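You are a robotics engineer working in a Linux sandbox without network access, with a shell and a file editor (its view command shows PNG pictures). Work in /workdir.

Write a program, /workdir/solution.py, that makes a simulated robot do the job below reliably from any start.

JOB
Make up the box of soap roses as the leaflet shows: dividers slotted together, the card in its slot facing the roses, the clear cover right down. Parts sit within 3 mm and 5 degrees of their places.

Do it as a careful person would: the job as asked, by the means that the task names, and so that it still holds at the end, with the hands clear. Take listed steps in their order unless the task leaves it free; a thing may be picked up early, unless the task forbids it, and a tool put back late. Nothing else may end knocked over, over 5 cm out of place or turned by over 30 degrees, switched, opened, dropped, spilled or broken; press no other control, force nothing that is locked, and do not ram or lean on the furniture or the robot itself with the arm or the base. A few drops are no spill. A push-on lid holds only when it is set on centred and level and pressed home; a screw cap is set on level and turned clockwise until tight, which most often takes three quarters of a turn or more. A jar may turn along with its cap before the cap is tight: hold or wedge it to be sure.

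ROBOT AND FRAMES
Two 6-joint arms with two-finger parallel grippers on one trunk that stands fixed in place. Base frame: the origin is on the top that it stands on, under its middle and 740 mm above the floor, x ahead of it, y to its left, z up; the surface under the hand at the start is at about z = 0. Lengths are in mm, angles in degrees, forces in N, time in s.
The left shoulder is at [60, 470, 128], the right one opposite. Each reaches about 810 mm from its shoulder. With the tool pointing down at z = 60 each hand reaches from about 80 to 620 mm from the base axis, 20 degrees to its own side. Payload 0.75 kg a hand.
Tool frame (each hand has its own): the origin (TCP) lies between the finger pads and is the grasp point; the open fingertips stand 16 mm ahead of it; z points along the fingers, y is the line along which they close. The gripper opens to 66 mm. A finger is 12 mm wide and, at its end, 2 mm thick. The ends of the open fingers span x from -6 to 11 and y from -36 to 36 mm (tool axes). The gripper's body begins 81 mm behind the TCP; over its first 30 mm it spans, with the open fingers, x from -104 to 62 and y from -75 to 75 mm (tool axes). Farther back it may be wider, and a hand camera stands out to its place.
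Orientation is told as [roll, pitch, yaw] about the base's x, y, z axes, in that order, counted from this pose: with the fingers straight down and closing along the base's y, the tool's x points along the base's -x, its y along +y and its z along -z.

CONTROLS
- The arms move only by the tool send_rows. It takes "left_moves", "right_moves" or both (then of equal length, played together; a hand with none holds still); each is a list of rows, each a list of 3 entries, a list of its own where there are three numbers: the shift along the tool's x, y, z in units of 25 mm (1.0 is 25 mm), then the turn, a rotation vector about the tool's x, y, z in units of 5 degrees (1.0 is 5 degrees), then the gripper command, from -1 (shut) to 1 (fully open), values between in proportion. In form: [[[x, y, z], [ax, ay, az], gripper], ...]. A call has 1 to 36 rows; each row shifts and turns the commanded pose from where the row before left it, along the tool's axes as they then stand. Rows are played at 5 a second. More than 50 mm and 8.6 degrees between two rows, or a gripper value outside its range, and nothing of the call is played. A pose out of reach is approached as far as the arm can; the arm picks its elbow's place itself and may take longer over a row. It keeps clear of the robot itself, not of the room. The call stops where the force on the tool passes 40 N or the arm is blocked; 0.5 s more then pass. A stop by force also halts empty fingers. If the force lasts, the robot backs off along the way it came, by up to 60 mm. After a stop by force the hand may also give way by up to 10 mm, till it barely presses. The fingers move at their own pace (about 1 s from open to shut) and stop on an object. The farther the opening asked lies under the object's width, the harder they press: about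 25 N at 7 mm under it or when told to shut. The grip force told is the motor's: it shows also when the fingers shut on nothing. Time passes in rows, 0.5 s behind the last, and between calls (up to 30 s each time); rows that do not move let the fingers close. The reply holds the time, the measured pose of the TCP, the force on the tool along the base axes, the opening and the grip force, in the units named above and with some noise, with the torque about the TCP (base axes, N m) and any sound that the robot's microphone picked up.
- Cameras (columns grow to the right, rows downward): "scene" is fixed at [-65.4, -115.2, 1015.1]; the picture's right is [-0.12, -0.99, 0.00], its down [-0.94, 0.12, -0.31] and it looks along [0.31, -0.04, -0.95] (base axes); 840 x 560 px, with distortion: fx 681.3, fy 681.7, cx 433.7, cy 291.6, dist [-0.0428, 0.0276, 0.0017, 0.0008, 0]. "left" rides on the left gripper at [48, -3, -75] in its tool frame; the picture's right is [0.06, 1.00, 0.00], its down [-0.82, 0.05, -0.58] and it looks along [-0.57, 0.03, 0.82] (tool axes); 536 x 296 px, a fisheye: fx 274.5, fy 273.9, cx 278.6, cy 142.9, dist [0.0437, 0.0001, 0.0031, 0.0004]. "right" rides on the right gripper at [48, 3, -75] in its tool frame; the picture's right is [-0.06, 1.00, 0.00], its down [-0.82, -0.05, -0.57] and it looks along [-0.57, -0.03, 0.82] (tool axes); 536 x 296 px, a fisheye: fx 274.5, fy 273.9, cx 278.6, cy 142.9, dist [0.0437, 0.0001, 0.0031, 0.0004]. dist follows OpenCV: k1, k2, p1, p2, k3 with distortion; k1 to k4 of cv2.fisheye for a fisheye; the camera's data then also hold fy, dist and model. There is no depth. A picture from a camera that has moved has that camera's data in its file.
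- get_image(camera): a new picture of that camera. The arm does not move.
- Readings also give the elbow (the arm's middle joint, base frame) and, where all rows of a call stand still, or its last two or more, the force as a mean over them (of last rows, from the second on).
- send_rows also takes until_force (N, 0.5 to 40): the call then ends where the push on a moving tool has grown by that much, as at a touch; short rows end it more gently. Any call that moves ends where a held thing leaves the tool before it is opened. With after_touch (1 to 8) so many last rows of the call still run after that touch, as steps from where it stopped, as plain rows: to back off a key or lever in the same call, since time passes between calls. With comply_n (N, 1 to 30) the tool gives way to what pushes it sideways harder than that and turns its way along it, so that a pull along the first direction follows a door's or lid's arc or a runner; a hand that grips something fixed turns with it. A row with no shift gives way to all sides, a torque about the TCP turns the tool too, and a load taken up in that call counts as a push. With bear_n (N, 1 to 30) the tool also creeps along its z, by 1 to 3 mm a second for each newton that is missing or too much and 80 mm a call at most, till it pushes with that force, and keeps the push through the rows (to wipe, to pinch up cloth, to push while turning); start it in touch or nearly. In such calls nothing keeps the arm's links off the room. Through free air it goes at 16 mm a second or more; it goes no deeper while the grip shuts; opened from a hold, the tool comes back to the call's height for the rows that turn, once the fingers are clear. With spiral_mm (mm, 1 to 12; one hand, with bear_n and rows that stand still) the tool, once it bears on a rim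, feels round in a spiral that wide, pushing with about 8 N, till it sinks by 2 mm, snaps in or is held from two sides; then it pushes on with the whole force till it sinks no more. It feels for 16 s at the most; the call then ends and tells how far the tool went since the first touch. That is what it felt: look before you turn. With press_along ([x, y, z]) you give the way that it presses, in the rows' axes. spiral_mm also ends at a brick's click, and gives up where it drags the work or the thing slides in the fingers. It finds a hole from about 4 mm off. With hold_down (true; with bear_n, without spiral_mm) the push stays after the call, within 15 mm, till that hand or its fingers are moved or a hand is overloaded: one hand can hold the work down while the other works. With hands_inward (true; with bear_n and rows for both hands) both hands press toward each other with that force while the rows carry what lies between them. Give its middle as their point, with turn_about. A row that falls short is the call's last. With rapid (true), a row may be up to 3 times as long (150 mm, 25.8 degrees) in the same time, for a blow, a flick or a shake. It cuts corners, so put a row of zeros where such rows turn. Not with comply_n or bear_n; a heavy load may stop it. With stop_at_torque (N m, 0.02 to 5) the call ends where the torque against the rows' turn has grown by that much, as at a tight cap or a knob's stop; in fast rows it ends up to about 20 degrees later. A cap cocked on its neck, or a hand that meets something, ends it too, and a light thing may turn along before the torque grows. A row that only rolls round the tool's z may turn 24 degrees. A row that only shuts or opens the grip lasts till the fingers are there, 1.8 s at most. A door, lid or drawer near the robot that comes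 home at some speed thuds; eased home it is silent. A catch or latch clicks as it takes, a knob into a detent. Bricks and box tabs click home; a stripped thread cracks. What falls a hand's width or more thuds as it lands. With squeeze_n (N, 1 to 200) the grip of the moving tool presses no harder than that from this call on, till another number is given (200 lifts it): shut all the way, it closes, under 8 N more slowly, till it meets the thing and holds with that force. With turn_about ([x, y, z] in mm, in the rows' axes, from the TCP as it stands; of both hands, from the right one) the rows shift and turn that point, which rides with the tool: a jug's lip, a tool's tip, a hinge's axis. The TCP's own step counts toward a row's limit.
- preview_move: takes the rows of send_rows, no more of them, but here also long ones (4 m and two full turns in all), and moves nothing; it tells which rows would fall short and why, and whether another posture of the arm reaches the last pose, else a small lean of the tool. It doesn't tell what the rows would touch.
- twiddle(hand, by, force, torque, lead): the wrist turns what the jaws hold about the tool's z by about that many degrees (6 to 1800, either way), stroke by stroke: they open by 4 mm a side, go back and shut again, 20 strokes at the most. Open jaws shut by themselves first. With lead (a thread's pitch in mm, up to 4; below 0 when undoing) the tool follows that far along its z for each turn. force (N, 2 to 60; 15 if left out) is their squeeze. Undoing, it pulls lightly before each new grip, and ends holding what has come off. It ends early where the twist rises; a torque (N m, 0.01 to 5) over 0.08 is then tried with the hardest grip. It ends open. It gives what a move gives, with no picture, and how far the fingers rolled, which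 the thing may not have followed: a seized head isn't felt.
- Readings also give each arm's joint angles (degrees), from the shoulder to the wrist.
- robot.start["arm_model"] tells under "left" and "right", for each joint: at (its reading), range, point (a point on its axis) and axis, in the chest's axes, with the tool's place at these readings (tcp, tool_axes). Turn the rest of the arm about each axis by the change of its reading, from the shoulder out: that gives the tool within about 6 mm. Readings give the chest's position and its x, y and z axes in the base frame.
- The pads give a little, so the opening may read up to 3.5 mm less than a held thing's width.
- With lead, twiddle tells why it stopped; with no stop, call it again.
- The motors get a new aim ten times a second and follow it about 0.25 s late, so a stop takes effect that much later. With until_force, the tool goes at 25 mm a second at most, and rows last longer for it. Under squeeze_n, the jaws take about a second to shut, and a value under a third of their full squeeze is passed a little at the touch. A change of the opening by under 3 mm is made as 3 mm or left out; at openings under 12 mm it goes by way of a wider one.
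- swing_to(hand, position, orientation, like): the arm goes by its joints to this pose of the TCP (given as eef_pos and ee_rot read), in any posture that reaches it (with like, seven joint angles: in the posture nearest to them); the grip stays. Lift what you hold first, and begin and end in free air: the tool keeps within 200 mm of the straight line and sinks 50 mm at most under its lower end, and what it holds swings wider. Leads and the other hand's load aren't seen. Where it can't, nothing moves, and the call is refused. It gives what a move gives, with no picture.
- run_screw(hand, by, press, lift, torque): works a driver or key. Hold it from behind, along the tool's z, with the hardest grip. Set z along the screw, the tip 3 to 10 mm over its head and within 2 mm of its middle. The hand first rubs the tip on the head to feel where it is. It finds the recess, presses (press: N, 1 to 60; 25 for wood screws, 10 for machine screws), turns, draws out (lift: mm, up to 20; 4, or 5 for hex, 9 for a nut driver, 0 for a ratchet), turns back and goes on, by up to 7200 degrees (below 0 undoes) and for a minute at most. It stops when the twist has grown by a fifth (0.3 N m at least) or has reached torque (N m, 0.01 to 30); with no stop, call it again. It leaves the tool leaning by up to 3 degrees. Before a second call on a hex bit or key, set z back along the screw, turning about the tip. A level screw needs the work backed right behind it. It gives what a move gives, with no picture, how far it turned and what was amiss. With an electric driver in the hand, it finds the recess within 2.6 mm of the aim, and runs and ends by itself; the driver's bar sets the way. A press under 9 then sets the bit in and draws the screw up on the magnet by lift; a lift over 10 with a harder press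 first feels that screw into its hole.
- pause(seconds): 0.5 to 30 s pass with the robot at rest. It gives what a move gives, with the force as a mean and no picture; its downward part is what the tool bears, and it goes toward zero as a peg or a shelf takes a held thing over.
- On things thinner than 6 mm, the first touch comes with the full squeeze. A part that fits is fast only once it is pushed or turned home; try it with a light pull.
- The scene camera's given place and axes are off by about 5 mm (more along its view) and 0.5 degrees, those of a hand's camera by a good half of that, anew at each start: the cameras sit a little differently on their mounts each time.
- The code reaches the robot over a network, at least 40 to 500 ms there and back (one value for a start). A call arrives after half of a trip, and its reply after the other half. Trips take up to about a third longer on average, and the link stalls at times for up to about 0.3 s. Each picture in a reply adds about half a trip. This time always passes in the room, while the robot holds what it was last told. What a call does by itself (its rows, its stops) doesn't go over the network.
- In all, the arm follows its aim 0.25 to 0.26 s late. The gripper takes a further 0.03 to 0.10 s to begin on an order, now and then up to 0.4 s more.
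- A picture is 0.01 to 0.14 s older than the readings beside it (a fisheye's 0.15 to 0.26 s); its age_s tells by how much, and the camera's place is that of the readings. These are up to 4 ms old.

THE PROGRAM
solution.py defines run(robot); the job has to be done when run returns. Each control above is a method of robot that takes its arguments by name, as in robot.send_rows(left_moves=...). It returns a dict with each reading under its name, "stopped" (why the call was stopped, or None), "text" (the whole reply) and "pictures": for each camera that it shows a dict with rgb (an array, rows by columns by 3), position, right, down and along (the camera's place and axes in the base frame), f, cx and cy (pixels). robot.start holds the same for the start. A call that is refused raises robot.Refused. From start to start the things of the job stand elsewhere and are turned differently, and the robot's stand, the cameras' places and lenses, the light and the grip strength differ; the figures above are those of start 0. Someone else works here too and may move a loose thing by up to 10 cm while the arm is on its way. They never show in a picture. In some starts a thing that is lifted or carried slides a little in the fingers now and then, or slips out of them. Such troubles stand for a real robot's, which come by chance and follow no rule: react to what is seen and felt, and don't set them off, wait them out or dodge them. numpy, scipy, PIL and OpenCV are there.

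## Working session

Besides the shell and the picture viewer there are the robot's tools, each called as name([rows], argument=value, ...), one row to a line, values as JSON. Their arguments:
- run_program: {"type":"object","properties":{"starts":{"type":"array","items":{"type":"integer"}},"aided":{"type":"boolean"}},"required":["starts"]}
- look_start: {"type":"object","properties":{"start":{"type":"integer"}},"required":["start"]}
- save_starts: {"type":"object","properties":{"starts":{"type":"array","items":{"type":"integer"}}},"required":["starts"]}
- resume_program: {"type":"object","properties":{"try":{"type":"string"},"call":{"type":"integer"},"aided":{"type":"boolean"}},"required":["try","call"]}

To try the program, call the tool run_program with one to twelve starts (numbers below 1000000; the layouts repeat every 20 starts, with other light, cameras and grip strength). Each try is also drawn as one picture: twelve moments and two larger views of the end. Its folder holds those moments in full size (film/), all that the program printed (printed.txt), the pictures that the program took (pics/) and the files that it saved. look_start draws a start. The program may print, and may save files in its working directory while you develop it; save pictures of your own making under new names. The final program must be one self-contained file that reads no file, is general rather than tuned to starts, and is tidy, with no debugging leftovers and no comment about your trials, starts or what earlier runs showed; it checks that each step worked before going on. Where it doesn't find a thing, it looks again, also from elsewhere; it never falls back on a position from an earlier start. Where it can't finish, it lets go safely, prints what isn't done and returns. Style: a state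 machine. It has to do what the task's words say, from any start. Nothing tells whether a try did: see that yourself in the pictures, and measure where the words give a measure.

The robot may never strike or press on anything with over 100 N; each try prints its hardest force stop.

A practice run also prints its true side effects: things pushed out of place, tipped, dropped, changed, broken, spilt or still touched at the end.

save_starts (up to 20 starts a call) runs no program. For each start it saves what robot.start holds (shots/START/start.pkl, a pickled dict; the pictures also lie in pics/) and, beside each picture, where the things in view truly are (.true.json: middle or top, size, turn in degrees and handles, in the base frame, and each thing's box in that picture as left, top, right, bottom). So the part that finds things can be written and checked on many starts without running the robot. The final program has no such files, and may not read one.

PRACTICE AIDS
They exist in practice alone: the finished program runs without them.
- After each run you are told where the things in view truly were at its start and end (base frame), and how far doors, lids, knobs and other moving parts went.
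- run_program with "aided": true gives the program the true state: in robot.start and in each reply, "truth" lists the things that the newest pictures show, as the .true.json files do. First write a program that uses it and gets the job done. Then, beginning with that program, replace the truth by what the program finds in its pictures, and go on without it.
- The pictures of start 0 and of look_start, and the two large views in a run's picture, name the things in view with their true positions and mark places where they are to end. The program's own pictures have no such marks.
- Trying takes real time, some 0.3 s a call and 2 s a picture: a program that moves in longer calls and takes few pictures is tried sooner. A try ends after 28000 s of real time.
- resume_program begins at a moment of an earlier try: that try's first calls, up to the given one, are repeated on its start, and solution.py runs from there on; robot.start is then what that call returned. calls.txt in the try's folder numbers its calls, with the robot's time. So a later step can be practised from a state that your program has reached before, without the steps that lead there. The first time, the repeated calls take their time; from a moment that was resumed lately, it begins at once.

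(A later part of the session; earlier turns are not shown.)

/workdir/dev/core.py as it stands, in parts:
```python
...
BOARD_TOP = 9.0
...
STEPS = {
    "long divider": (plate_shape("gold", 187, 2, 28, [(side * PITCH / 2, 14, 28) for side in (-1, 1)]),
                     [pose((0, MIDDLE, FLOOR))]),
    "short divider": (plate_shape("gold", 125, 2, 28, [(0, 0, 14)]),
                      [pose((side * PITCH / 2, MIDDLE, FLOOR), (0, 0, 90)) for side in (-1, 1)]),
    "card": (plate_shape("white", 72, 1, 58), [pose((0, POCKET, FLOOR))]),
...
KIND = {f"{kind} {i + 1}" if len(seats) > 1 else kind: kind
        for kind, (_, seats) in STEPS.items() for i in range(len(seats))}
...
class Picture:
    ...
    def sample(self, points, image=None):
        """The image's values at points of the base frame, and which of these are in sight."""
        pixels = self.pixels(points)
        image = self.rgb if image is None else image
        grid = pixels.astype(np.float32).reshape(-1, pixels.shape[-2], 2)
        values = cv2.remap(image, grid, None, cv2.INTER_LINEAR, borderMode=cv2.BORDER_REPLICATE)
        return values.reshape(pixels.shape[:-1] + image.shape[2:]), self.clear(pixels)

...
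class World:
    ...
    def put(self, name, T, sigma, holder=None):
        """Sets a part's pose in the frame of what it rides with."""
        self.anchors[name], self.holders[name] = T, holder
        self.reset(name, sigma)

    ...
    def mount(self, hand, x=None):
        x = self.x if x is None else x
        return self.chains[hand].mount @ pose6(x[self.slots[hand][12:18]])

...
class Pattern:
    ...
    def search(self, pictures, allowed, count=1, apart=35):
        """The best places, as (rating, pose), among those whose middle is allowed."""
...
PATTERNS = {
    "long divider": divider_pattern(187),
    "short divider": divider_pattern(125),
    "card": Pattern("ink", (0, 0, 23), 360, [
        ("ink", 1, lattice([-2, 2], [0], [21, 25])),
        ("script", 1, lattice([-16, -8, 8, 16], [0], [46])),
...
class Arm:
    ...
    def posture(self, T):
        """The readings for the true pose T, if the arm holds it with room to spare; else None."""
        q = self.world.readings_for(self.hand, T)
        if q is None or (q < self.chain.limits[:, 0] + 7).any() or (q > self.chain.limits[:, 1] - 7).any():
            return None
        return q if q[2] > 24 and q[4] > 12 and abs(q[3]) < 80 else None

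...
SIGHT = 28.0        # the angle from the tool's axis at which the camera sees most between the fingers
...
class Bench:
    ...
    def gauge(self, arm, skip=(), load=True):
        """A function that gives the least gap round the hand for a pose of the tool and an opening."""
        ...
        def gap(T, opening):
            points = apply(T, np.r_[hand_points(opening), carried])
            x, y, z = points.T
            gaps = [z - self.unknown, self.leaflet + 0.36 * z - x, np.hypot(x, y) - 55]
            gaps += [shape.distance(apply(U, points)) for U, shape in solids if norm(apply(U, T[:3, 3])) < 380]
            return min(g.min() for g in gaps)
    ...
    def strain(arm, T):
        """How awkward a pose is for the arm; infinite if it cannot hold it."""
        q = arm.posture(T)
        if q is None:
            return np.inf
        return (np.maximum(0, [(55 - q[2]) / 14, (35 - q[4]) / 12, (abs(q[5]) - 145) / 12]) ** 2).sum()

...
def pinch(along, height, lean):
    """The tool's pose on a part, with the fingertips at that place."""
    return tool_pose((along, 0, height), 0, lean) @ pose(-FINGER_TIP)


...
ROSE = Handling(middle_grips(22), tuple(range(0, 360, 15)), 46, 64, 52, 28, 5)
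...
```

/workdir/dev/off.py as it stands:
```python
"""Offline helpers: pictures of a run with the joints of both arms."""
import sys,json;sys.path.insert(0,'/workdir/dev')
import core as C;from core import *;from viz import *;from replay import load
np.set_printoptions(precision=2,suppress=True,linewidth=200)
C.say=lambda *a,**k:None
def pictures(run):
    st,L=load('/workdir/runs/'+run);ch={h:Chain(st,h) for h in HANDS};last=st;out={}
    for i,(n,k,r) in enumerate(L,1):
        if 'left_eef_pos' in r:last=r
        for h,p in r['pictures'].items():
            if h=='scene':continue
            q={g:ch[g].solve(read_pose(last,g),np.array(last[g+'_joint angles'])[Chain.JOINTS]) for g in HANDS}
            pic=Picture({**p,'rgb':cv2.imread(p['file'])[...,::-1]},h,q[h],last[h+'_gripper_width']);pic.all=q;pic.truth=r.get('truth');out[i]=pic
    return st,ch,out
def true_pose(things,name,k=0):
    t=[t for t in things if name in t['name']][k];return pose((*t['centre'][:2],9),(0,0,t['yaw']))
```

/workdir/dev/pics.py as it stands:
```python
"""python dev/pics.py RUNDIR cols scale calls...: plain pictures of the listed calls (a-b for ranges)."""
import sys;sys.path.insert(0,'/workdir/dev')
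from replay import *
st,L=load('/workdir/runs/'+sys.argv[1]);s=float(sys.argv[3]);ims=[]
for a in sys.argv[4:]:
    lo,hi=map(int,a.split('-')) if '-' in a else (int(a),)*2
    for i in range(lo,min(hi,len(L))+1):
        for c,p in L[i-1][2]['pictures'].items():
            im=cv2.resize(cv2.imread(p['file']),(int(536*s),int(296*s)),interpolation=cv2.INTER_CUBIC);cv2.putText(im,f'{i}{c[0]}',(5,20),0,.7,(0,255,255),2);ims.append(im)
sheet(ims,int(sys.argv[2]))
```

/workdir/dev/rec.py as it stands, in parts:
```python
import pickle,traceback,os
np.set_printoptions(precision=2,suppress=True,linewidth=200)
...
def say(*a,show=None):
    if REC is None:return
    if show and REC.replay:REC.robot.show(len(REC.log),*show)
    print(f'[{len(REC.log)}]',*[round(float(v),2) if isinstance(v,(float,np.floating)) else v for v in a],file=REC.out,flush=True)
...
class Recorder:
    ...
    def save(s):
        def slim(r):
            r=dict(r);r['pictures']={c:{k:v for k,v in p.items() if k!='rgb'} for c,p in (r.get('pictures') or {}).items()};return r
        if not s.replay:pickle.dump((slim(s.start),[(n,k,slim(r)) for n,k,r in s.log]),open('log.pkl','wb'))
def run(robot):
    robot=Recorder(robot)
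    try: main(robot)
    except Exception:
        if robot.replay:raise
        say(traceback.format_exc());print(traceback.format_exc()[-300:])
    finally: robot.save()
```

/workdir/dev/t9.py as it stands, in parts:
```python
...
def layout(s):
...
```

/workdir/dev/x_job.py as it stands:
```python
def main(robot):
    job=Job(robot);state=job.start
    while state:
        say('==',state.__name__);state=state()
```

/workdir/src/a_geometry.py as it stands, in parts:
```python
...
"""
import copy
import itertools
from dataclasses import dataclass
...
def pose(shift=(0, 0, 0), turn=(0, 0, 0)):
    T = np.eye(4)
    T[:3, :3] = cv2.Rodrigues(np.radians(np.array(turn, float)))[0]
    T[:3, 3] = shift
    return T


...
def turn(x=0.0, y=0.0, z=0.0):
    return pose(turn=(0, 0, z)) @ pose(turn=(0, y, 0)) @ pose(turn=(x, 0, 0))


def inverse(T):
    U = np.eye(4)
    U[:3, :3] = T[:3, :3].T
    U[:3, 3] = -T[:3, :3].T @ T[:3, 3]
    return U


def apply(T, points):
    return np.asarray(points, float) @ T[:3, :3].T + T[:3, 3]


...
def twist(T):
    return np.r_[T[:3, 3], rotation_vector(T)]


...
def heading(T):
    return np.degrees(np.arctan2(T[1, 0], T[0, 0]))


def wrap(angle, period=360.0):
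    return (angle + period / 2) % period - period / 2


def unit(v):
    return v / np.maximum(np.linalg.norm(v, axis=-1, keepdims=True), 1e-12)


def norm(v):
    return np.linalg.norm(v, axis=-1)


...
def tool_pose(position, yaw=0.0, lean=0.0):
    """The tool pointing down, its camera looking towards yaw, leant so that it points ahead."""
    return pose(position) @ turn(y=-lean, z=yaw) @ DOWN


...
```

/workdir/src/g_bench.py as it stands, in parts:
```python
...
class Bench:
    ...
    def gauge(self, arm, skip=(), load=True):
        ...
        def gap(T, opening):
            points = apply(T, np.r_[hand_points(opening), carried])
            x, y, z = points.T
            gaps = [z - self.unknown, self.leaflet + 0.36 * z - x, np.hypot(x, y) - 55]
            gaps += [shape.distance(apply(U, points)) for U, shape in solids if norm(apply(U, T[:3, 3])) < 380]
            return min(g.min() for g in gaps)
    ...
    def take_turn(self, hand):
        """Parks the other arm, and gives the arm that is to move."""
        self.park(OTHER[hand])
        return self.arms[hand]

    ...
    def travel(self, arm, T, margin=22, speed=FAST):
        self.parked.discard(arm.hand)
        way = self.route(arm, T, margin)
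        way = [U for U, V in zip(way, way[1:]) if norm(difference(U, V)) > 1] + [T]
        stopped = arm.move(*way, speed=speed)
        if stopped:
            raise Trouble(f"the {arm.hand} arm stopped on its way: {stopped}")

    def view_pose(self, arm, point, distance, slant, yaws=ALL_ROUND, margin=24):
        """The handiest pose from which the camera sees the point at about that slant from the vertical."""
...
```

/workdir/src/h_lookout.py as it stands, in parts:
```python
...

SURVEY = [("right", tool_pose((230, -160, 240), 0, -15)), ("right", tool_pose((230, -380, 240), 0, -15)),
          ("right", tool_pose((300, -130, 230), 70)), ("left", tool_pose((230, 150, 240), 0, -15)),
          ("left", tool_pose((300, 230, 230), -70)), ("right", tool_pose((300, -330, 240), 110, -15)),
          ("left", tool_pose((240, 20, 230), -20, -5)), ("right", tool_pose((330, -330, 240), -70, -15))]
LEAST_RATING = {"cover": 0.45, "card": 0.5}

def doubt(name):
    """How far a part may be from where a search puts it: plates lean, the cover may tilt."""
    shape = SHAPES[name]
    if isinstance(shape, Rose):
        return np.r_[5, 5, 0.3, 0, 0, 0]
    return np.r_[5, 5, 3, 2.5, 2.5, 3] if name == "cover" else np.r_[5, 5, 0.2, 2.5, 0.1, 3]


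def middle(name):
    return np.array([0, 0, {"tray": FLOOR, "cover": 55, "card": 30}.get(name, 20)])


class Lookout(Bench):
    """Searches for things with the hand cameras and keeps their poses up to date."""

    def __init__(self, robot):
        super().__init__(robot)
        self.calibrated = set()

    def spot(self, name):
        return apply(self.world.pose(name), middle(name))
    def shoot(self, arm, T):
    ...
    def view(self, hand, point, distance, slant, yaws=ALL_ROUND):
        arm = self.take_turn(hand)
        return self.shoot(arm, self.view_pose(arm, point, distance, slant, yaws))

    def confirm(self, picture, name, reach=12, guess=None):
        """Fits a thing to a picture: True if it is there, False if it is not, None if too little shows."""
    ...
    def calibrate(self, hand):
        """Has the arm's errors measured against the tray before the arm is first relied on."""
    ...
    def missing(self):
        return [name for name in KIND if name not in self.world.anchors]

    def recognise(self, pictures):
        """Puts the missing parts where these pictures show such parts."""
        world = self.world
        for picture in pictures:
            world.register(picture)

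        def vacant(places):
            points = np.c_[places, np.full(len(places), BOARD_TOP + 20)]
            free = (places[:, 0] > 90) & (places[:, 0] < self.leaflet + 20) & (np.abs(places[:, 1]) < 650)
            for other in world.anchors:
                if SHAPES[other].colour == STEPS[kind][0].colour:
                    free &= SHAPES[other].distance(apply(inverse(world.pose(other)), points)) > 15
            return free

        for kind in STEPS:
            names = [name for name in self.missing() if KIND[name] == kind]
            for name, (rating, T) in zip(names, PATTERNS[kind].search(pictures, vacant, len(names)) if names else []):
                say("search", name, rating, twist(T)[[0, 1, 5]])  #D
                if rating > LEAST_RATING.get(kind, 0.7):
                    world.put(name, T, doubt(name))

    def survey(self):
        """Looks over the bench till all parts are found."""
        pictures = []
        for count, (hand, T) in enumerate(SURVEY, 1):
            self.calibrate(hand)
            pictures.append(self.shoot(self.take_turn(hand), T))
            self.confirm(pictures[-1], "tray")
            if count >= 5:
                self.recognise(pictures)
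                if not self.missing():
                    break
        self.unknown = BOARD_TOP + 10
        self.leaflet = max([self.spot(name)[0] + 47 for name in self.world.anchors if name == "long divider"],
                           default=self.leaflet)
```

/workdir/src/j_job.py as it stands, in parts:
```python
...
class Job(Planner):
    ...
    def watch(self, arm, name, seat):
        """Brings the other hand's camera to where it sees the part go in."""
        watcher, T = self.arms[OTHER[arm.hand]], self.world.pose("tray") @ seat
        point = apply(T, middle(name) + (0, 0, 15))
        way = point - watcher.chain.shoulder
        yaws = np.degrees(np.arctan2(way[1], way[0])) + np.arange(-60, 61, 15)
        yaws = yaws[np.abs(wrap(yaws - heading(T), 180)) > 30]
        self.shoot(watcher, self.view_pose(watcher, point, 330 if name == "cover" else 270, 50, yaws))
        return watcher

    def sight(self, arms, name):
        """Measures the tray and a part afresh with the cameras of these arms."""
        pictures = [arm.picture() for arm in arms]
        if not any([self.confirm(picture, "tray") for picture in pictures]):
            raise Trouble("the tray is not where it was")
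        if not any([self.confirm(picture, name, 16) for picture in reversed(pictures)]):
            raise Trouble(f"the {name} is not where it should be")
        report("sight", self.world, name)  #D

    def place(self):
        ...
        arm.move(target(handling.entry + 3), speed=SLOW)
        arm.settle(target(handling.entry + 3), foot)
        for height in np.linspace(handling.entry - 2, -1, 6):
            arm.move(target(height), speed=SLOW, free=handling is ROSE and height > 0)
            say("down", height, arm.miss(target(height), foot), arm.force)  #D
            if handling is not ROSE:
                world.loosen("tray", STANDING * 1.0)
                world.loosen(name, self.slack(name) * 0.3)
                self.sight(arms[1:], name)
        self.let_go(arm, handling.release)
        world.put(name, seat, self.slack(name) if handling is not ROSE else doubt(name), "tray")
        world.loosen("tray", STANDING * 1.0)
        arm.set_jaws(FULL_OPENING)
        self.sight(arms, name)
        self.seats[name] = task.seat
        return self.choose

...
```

```bash
cd /workdir; grep -v "confirm .* True" runs/012_start0/debug.txt | cut -c1-200 | head -120
```

```text
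[0] == start
[3] tray search 1.23 [ 309. -166.    9.    0.    0.   90.]
[5] tray search 1.03 [ 312. -166.    9.    0.    0.   90.]
[7] tray 715/769 486/792 [ 285.99 -166.03    9.      0.     -0.    -89.99]
[16] tray search 1.25 [ 284.34 -152.97    9.      0.      0.     90.  ]
[22] search long divider 0.96 [ 439.33 -167.62   88.67]
[22] search short divider 1 0.91 [396.32 -20.35  -1.02]
[22] search short divider 2 0.89 [398.39  29.92  -0.92]
[22] search card 0.98 [ 435.59 -385.58   84.64]
[22] search pink rose 1 1.0 [244.85 -18.65   0.18]
[22] search pink rose 2 1.0 [246.8 123.    0. ]
[22] search pink rose 3 0.99 [452.07 118.81  -3.44]
[22] search purple rose 1 1.0 [243.55  54.09   0.22]
[22] search purple rose 2 1.0 [383.63 121.37  -0.1 ]
[22] search purple rose 3 1.0 [316.13 122.63  -0.24]
[22] search cover 0.28 [ 281.19 -497.38  172.13]
[25] search cover 0.28 [ 280.4  -497.75  171.7 ]
[28] search cover 0.28 [ 280.56 -497.61  171.91]
[31] search cover 0.85 [ 293.6  -506.23  167.3 ]
[31] == choose
[31] plan 0.03 long divider [ 0. -3.] right [ 0.   0.  15.5  0.   0.   0. ] True
[31] == pick
[35] before grip long divider [  0.1 147.2  13.9] -0.1 r1.3 p-0.0 true [ -1.6 147.   14. ] 0 t0 tray [ 293.  -166.6  -91.1]
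[44] at grip [-0.71  0.82  1.13  0.26 -0.04  0.46]
[45] shut 1.0 [ 1.1 -0.4  5. ] [-0.28  0.5   0.9   0.25 -0.14  0.46]
[47] lifted long divider [  1.1 146.6  35.6] 0.3 r-0.1 p-0.5 true [  0.4 147.   35. ] 1 t0 tray [ 293.  -166.6  -91.1]
[47] == place
[49] Traceback (most recent call last):
  File "solution.py", line 1558, in run
    try: main(robot)
         ~~~~^^^^^^^
  File "solution.py", line 1568, in main
    say('==',state.__name__);state=state()
                                   ~~~~~^^
  File "solution.py", line 1484, in place
    arms = [arm] if handling is ROSE else [arm, self.watch(arm, name, seat)]
                                                ~~~~~~~~~~^^^^^^^^^^^^^^^^^
  File "solution.py", line 1459, in watch
    self.shoot(watcher, self.view_pose(watcher, point, 330 if name == "cover" else 270, 50, yaws))
                        ~~~~~~~~~~~~~~^^^^^^^^^^^^^^^^^^^^^^^^^^^^^^^^^^^^^^^^^^^^^^^^^^^^^^^^^^^
  File "solution.py", line 1082, in view_pose
    raise Trouble(f"the {arm.hand} camera cannot get a view of {np.rint(point)}")
<run_path>.Trouble: the left camera cannot get a view of [ 290. -166.   54.]
```

```bash
cd /workdir && export OMP_NUM_THREADS=1 OPENBLAS_NUM_THREADS=1 && cat > dev/t10.py <<'E'
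from t9 import *
b=layout(0);w=b.world;a=b.arms['right'];l=b.arms['left']
T=w.pose('tray')@pose((0,-3,58),(0,0,180))@pinch(0,15.5,0);w.joints['right']=a.posture(T);gap=b.gauge(l);point=np.array([290,-166,54])
for d in(270,320,380):
  for sl in(38,50,62):
    sight=l.chain.mount[:3,3]+d*apply(turn(y=-SIGHT),(0,0,1))
    print(d,sl,[(y,round(b.strain(l,U),1),round(gap(U,66))) for y in(-130,-115,-55,-40,-25) for U in[tool_pose(point,y,sl-SIGHT)@pose(-sight)]])
E
cd dev; python t10.py | sed 's/np.float64//g'; cd ..; python dev/pics.py 012_start0 2 1.3 8-31
```

```text
270 38 [(-130, inf, -21), (-115, inf, -19), (-55, inf, -17), (-40, inf, -17), (-25, inf, -17)]
270 50 [(-130, inf, -21), (-115, (3.0), -21), (-55, (0.0), -21), (-40, (0.0), -21), (-25, (2.3), -16)]
270 62 [(-130, inf, -14), (-115, (0.0), -11), (-55, (0.0), -9), (-40, (0.0), -8), (-25, (0.0), -1)]
320 38 [(-130, inf, 13), (-115, inf, 8), (-55, (3.1), 18), (-40, inf, 5), (-25, inf, 11)]
320 50 [(-130, inf, 11), (-115, (2.3), 11), (-55, (0.0), 11), (-40, (0.0), -6), (-25, (1.8), 0)]
320 62 [(-130, inf, 8), (-115, (0.0), 26), (-55, (0.0), 9), (-40, (0.0), -35), (-25, (0.0), -29)]
380 38 [(-130, inf, 45), (-115, inf, 38), (-55, (2.5), 19), (-40, inf, 13), (-25, inf, 19)]
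380 50 [(-130, inf, 40), (-115, (2.9), 61), (-55, (0.0), 9), (-40, (0.0), -36), (-25, (2.3), -30)]
380 62 [(-130, inf, -16), (-115, (0.0), 53), (-55, (0.0), 9), (-40, (0.0), -49), (-25, (0.0), -48)]
```

View /workdir/dev/a.png

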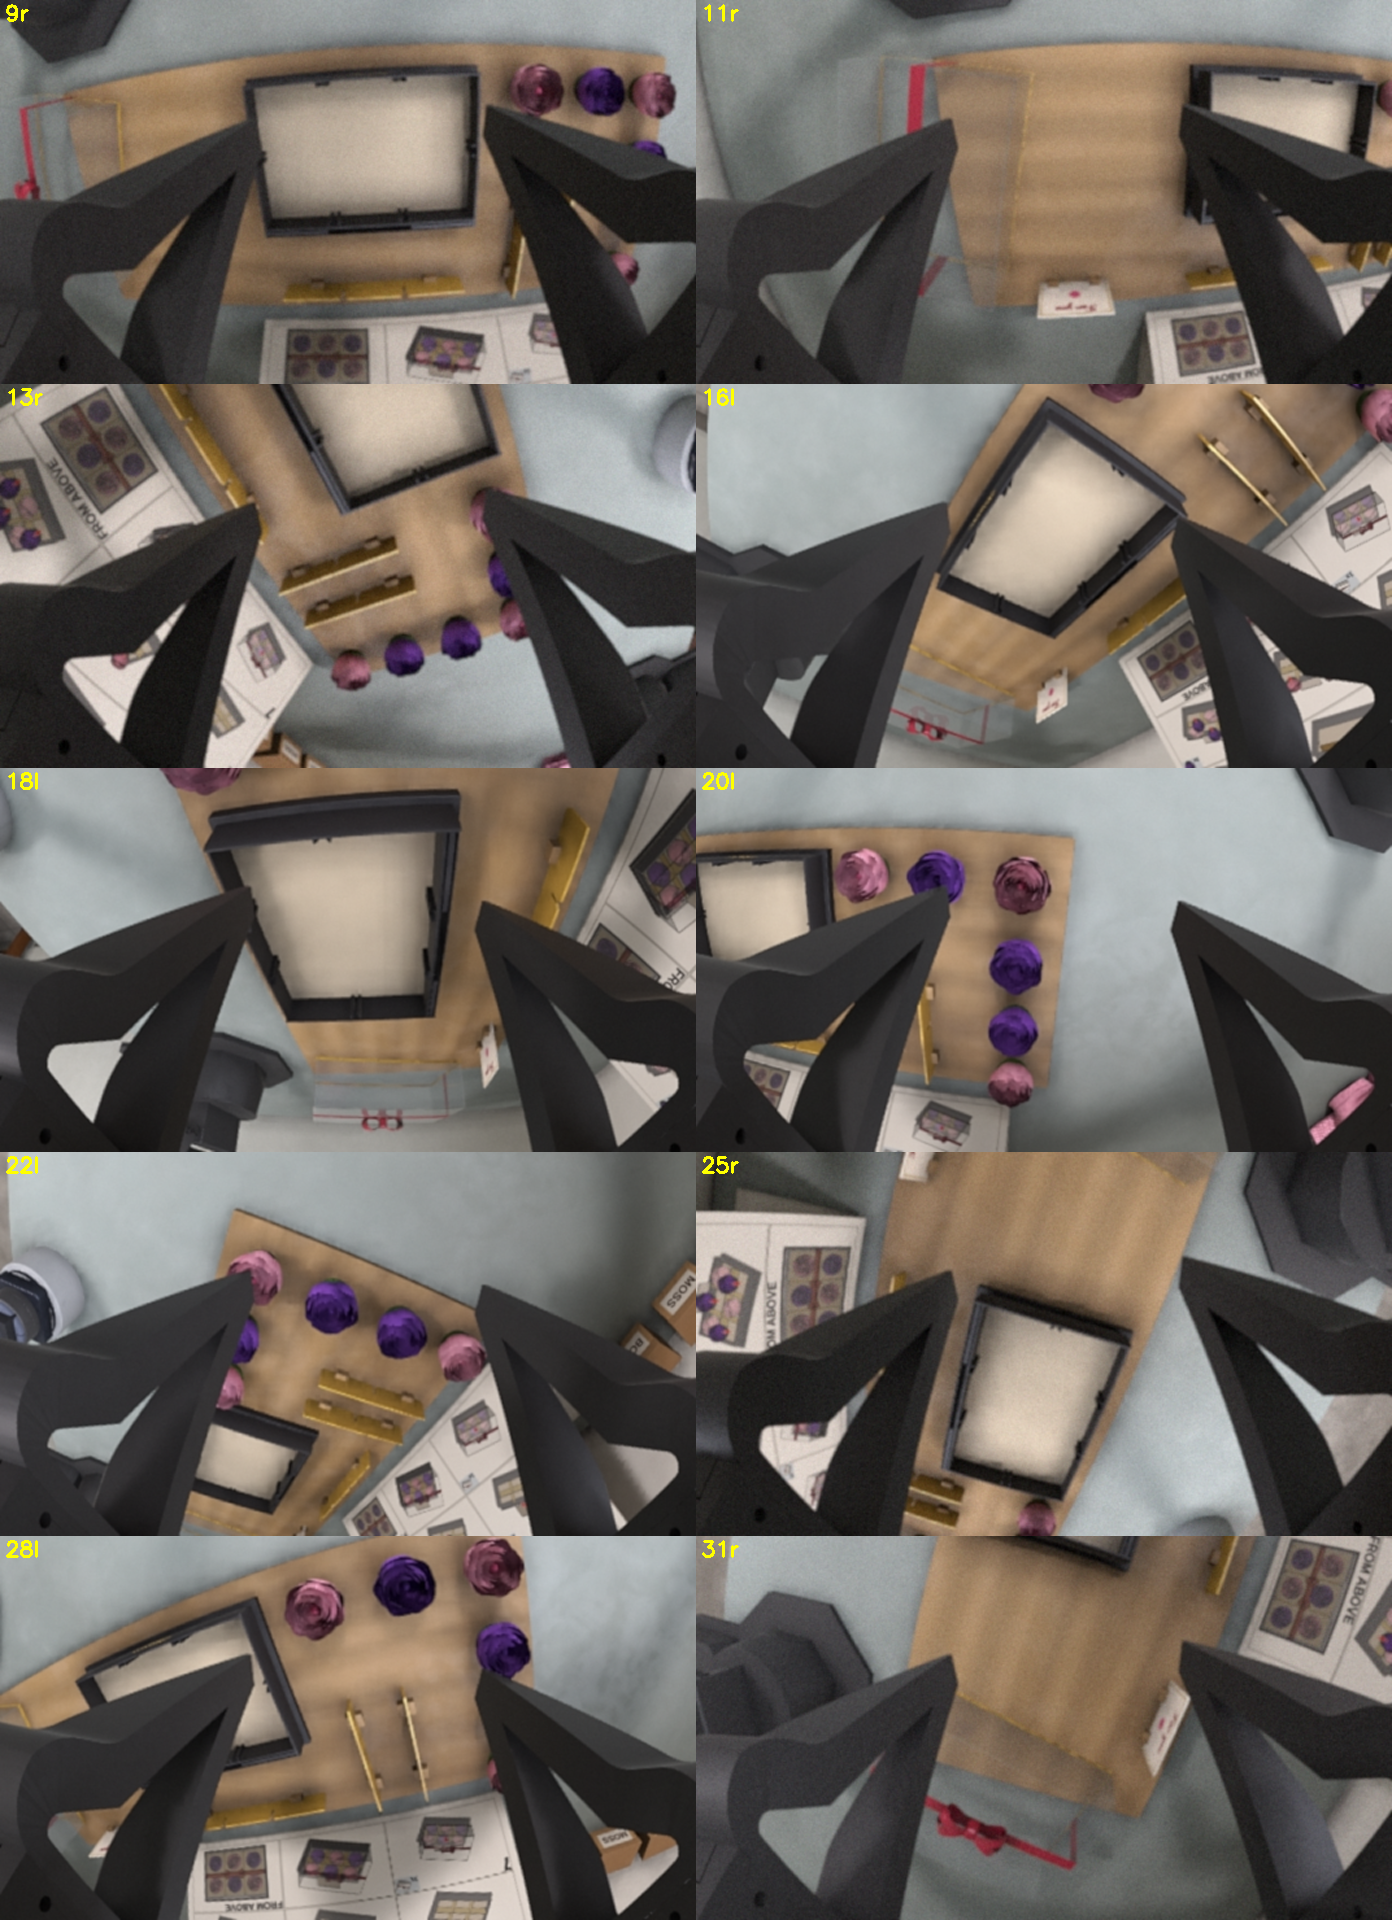

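```bash
cd /workdir && export OMP_NUM_THREADS=1 OPENBLAS_NUM_THREADS=1 && python - <<'E'
s=open('src/g_bench.py').read()
s=s.replace("np.hypot(x, y) - 55]","np.hypot(x, y) - np.where(z < 90, 55, 32)]")
open('src/g_bench.py','w').write(s)
s=open('src/h_lookout.py').read()
a=s.index("SURVEY = [");b=s.index("LEAST_RATING")
s=s[:a]+'''SURVEY = [("right", tool_pose((230, -160, 240), 0, -15)), ("right", tool_pose((250, -340, 250), 0, -15)),
          ("right", tool_pose((300, -290, 260), -90, -15)), ("right", tool_pose((300, -130, 230), 70)),
          ("left", tool_pose((230, 130, 240), 0, -15)), ("left", tool_pose((330, 290, 240), -80, -10)),
          ("left", tool_pose((240, 0, 230), -20, -5)), ("left", tool_pose((230, 260, 250), 0, -15)),
          ("right", tool_pose((230, -460, 260), 0, -15)), ("right", tool_pose((300, -400, 250), 110, -15))]
'''+s[b:]
a=s.index("        for kind in STEPS:\n            names");b=s.index("        self.unknown = BOARD_TOP")
s=s[:a]+'''        for kind in STEPS:
            names = [name for name in self.missing() if KIND[name] == kind]
            for name, (rating, T) in zip(names, PATTERNS[kind].search(pictures, vacant, len(names)) if names else []):
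                say("search", name, rating, twist(T)[[0, 1, 5]])  #D
                if rating > LEAST_RATING.get(kind, 0.7):
                    world.put(name, face_to_cameras(T, pictures) if kind == "card" else T, doubt(name))
                elif rating > 0.15:
                    hints.append(apply(T, middle(name)))
        return hints

    def survey(self):
        """Looks over the bench till all parts are found, and takes a closer look where one might be."""
        pictures, visited = [], []
        for count, (hand, T) in enumerate(SURVEY, 1):
            self.calibrate(hand)
            pictures.append(self.shoot(self.take_turn(hand), T))
            self.confirm(pictures[-1], "tray")
            if count < 6:
                continue
            for hint in self.recognise(pictures):
                if self.missing() and all(norm(hint - other) > 40 for other in visited):
                    visited.append(hint)
                    pictures.append(self.view("left" if hint[1] > 0 else "right", hint, 300, 25))
                    self.recognise(pictures)
            if not self.missing():
                break
'''+s[b:]
s=s.replace('''        """Puts the missing parts where these pictures show such parts."""
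        world = self.world
''','''        """Puts the missing parts where these pictures show them; returns the places of weak matches."""
        world, hints = self.world, []
''')
s=s.replace('''class Lookout(Bench):''','''def face_to_cameras(T, pictures):
    """The card's pose, turned so that its printed face (towards -y) is the one that shows the dot."""
    dot, votes = apply(T, [(0, 0, 23)]), 0
    for picture in pictures:
        ink, seen = picture.sample(dot, picture.masks["script"])
        votes += (ink * seen).sum() * unit(apply(inverse(T), picture.camera[:3, 3]))[1]
    return T @ turn(z=180 * (votes > 0))


class Lookout(Bench):''')
open('src/h_lookout.py','w').write(s)
s=open('src/j_job.py').read()
a=s.index("        yaws = np.degrees(np.arctan2(way[1]");b=s.index("    def sight(self")
s=s[:a]+'''        yaws = np.degrees(np.arctan2(way[1], way[0])) + np.arange(-70, 71, 10)
        for least in (30, 15):
            with contextlib.suppress(Trouble):
                oblique = yaws[np.abs(wrap(yaws - heading(T), 180)) > least]
                self.travel(watcher, self.view_pose(watcher, point, 300, 60, oblique, 15), 15)
                return [watcher]
        return []

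'''+s[b:]
s=s.replace("arms = [arm] if handling is ROSE else [arm, self.watch(arm, name, seat)]","arms = [arm] if handling is ROSE else [arm, *self.watch(arm, name, seat)]").replace("self.sight(arms[1:], name)","self.sight(arms[-1:], name)")
open('src/j_job.py','w').write(s)
s=open('src/a_geometry.py').read()
s=s.replace("import copy\n","import contextlib\nimport copy\n");open('src/a_geometry.py','w').write(s)
s=open('dev/rec.py').read()
s=s.replace("import pickle,traceback,os","import pickle,traceback,os,time\nT0=time.time()").replace("    finally: robot.save()","    finally: say('real',time.time()-T0,'cpu',time.process_time());robot.save()")
open('dev/rec.py','w').write(s)
E
python dev/build.py rec.py x_job.py
```

```text
(no output)
```

run_program(starts=[0], aided=true)

```text
start 0: the program ran to its end; ended at 37 s after 16 calls; force stops 0; side effects: none; picture: runs/013_start0/film.png
truly, at the start (base frame, mm): gift tray middle [296.0, -169.0, 27.0], turned -91.0 degrees; long divider middle [443.0, -170.0, 23.0], turned -91.0 degrees; short divider middle [400.0, -20.0, 23.0], turned -1.0 degrees; short divider middle [401.0, 30.0, 23.0], turned -1.0 degrees; pink soap rose middle [245.0, -18.0, 30.0], turned -91.0 degrees; purple soap rose middle [246.0, 52.0, 29.0], turned -41.0 degrees; pink soap rose middle [247.0, 122.0, 30.0], turned 9.0 degrees; purple soap rose middle [317.0, 121.0, 29.0], turned 59.0 degrees; pink soap rose middle [452.0, 119.0, 30.0], turned 109.0 degrees; purple soap rose middle [385.0, 120.0, 29.0], turned 159.0 degrees; message card middle [440.0, -385.0, 38.0], turned -91.0 degrees; clear cover middle [304.0, -504.0, 52.0], turned -13.0 degrees; soap rose board middle [338.0, -169.0, 9.0], turned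 -91.0 degrees; soap rose leaflet middle [598.0, -96.0, 133.0], turned -91.0 degrees; kraft stock box middle [688.0, 204.0, 23.0], turned -88.0 degrees
truly, at the end (base frame, mm): gift tray middle [296.0, -169.0, 27.0], turned -91.0 degrees; long divider middle [443.0, -170.0, 23.0], turned -91.0 degrees; short divider middle [400.0, -20.0, 23.0], turned -1.0 degrees; short divider middle [401.0, 30.0, 23.0], turned -1.0 degrees; pink soap rose middle [245.0, -18.0, 30.0], turned -91.0 degrees; purple soap rose middle [246.0, 52.0, 29.0], turned -41.0 degrees; pink soap rose middle [247.0, 122.0, 30.0], turned 9.0 degrees; purple soap rose middle [317.0, 121.0, 29.0], turned 59.0 degrees; pink soap rose middle [452.0, 119.0, 30.0], turned 109.0 degrees; purple soap rose middle [385.0, 120.0, 29.0], turned 159.0 degrees; message card middle [440.0, -385.0, 38.0], turned -91.0 degrees; clear cover middle [304.0, -504.0, 52.0], turned -13.0 degrees; soap rose board middle [338.0, -169.0, 9.0], turned -91.0 degrees
ce, slant, yaws))
                           ~~~~~~~~~~~~~~^^^^^^^^^^^^^^^^^^^^^^^^^^^^^^^^^^^
  File "solution.py", line 1083, in view_pose
    raise Trouble(f"the {arm.hand} camera cannot get a view of {np.rint(point)}")
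<run_path>.Trouble: the left camera cannot get a view of [ 290. -167.   19.]
```

```bash
cd /workdir; grep -v "confirm .* True" runs/013_start0/debug.txt | cut -c1-170 | sed -n '14,130p'
```

```text
    ~~~~~~~~~~~^^
  File "solution.py", line 1227, in survey
    self.calibrate(hand)
    ~~~~~~~~~~~~~~^^^^^^
  File "solution.py", line 1183, in calibrate
    picture = self.view(hand, self.spot("tray"), 320, slant)
  File "solution.py", line 1138, in view
    return self.shoot(arm, self.view_pose(arm, point, distance, slant, yaws))
                           ~~~~~~~~~~~~~~^^^^^^^^^^^^^^^^^^^^^^^^^^^^^^^^^^^
  File "solution.py", line 1083, in view_pose
    raise Trouble(f"the {arm.hand} camera cannot get a view of {np.rint(point)}")
<run_path>.Trouble: the left camera cannot get a view of [ 290. -167.   19.]

[16] real 58.97 cpu 3.96
```

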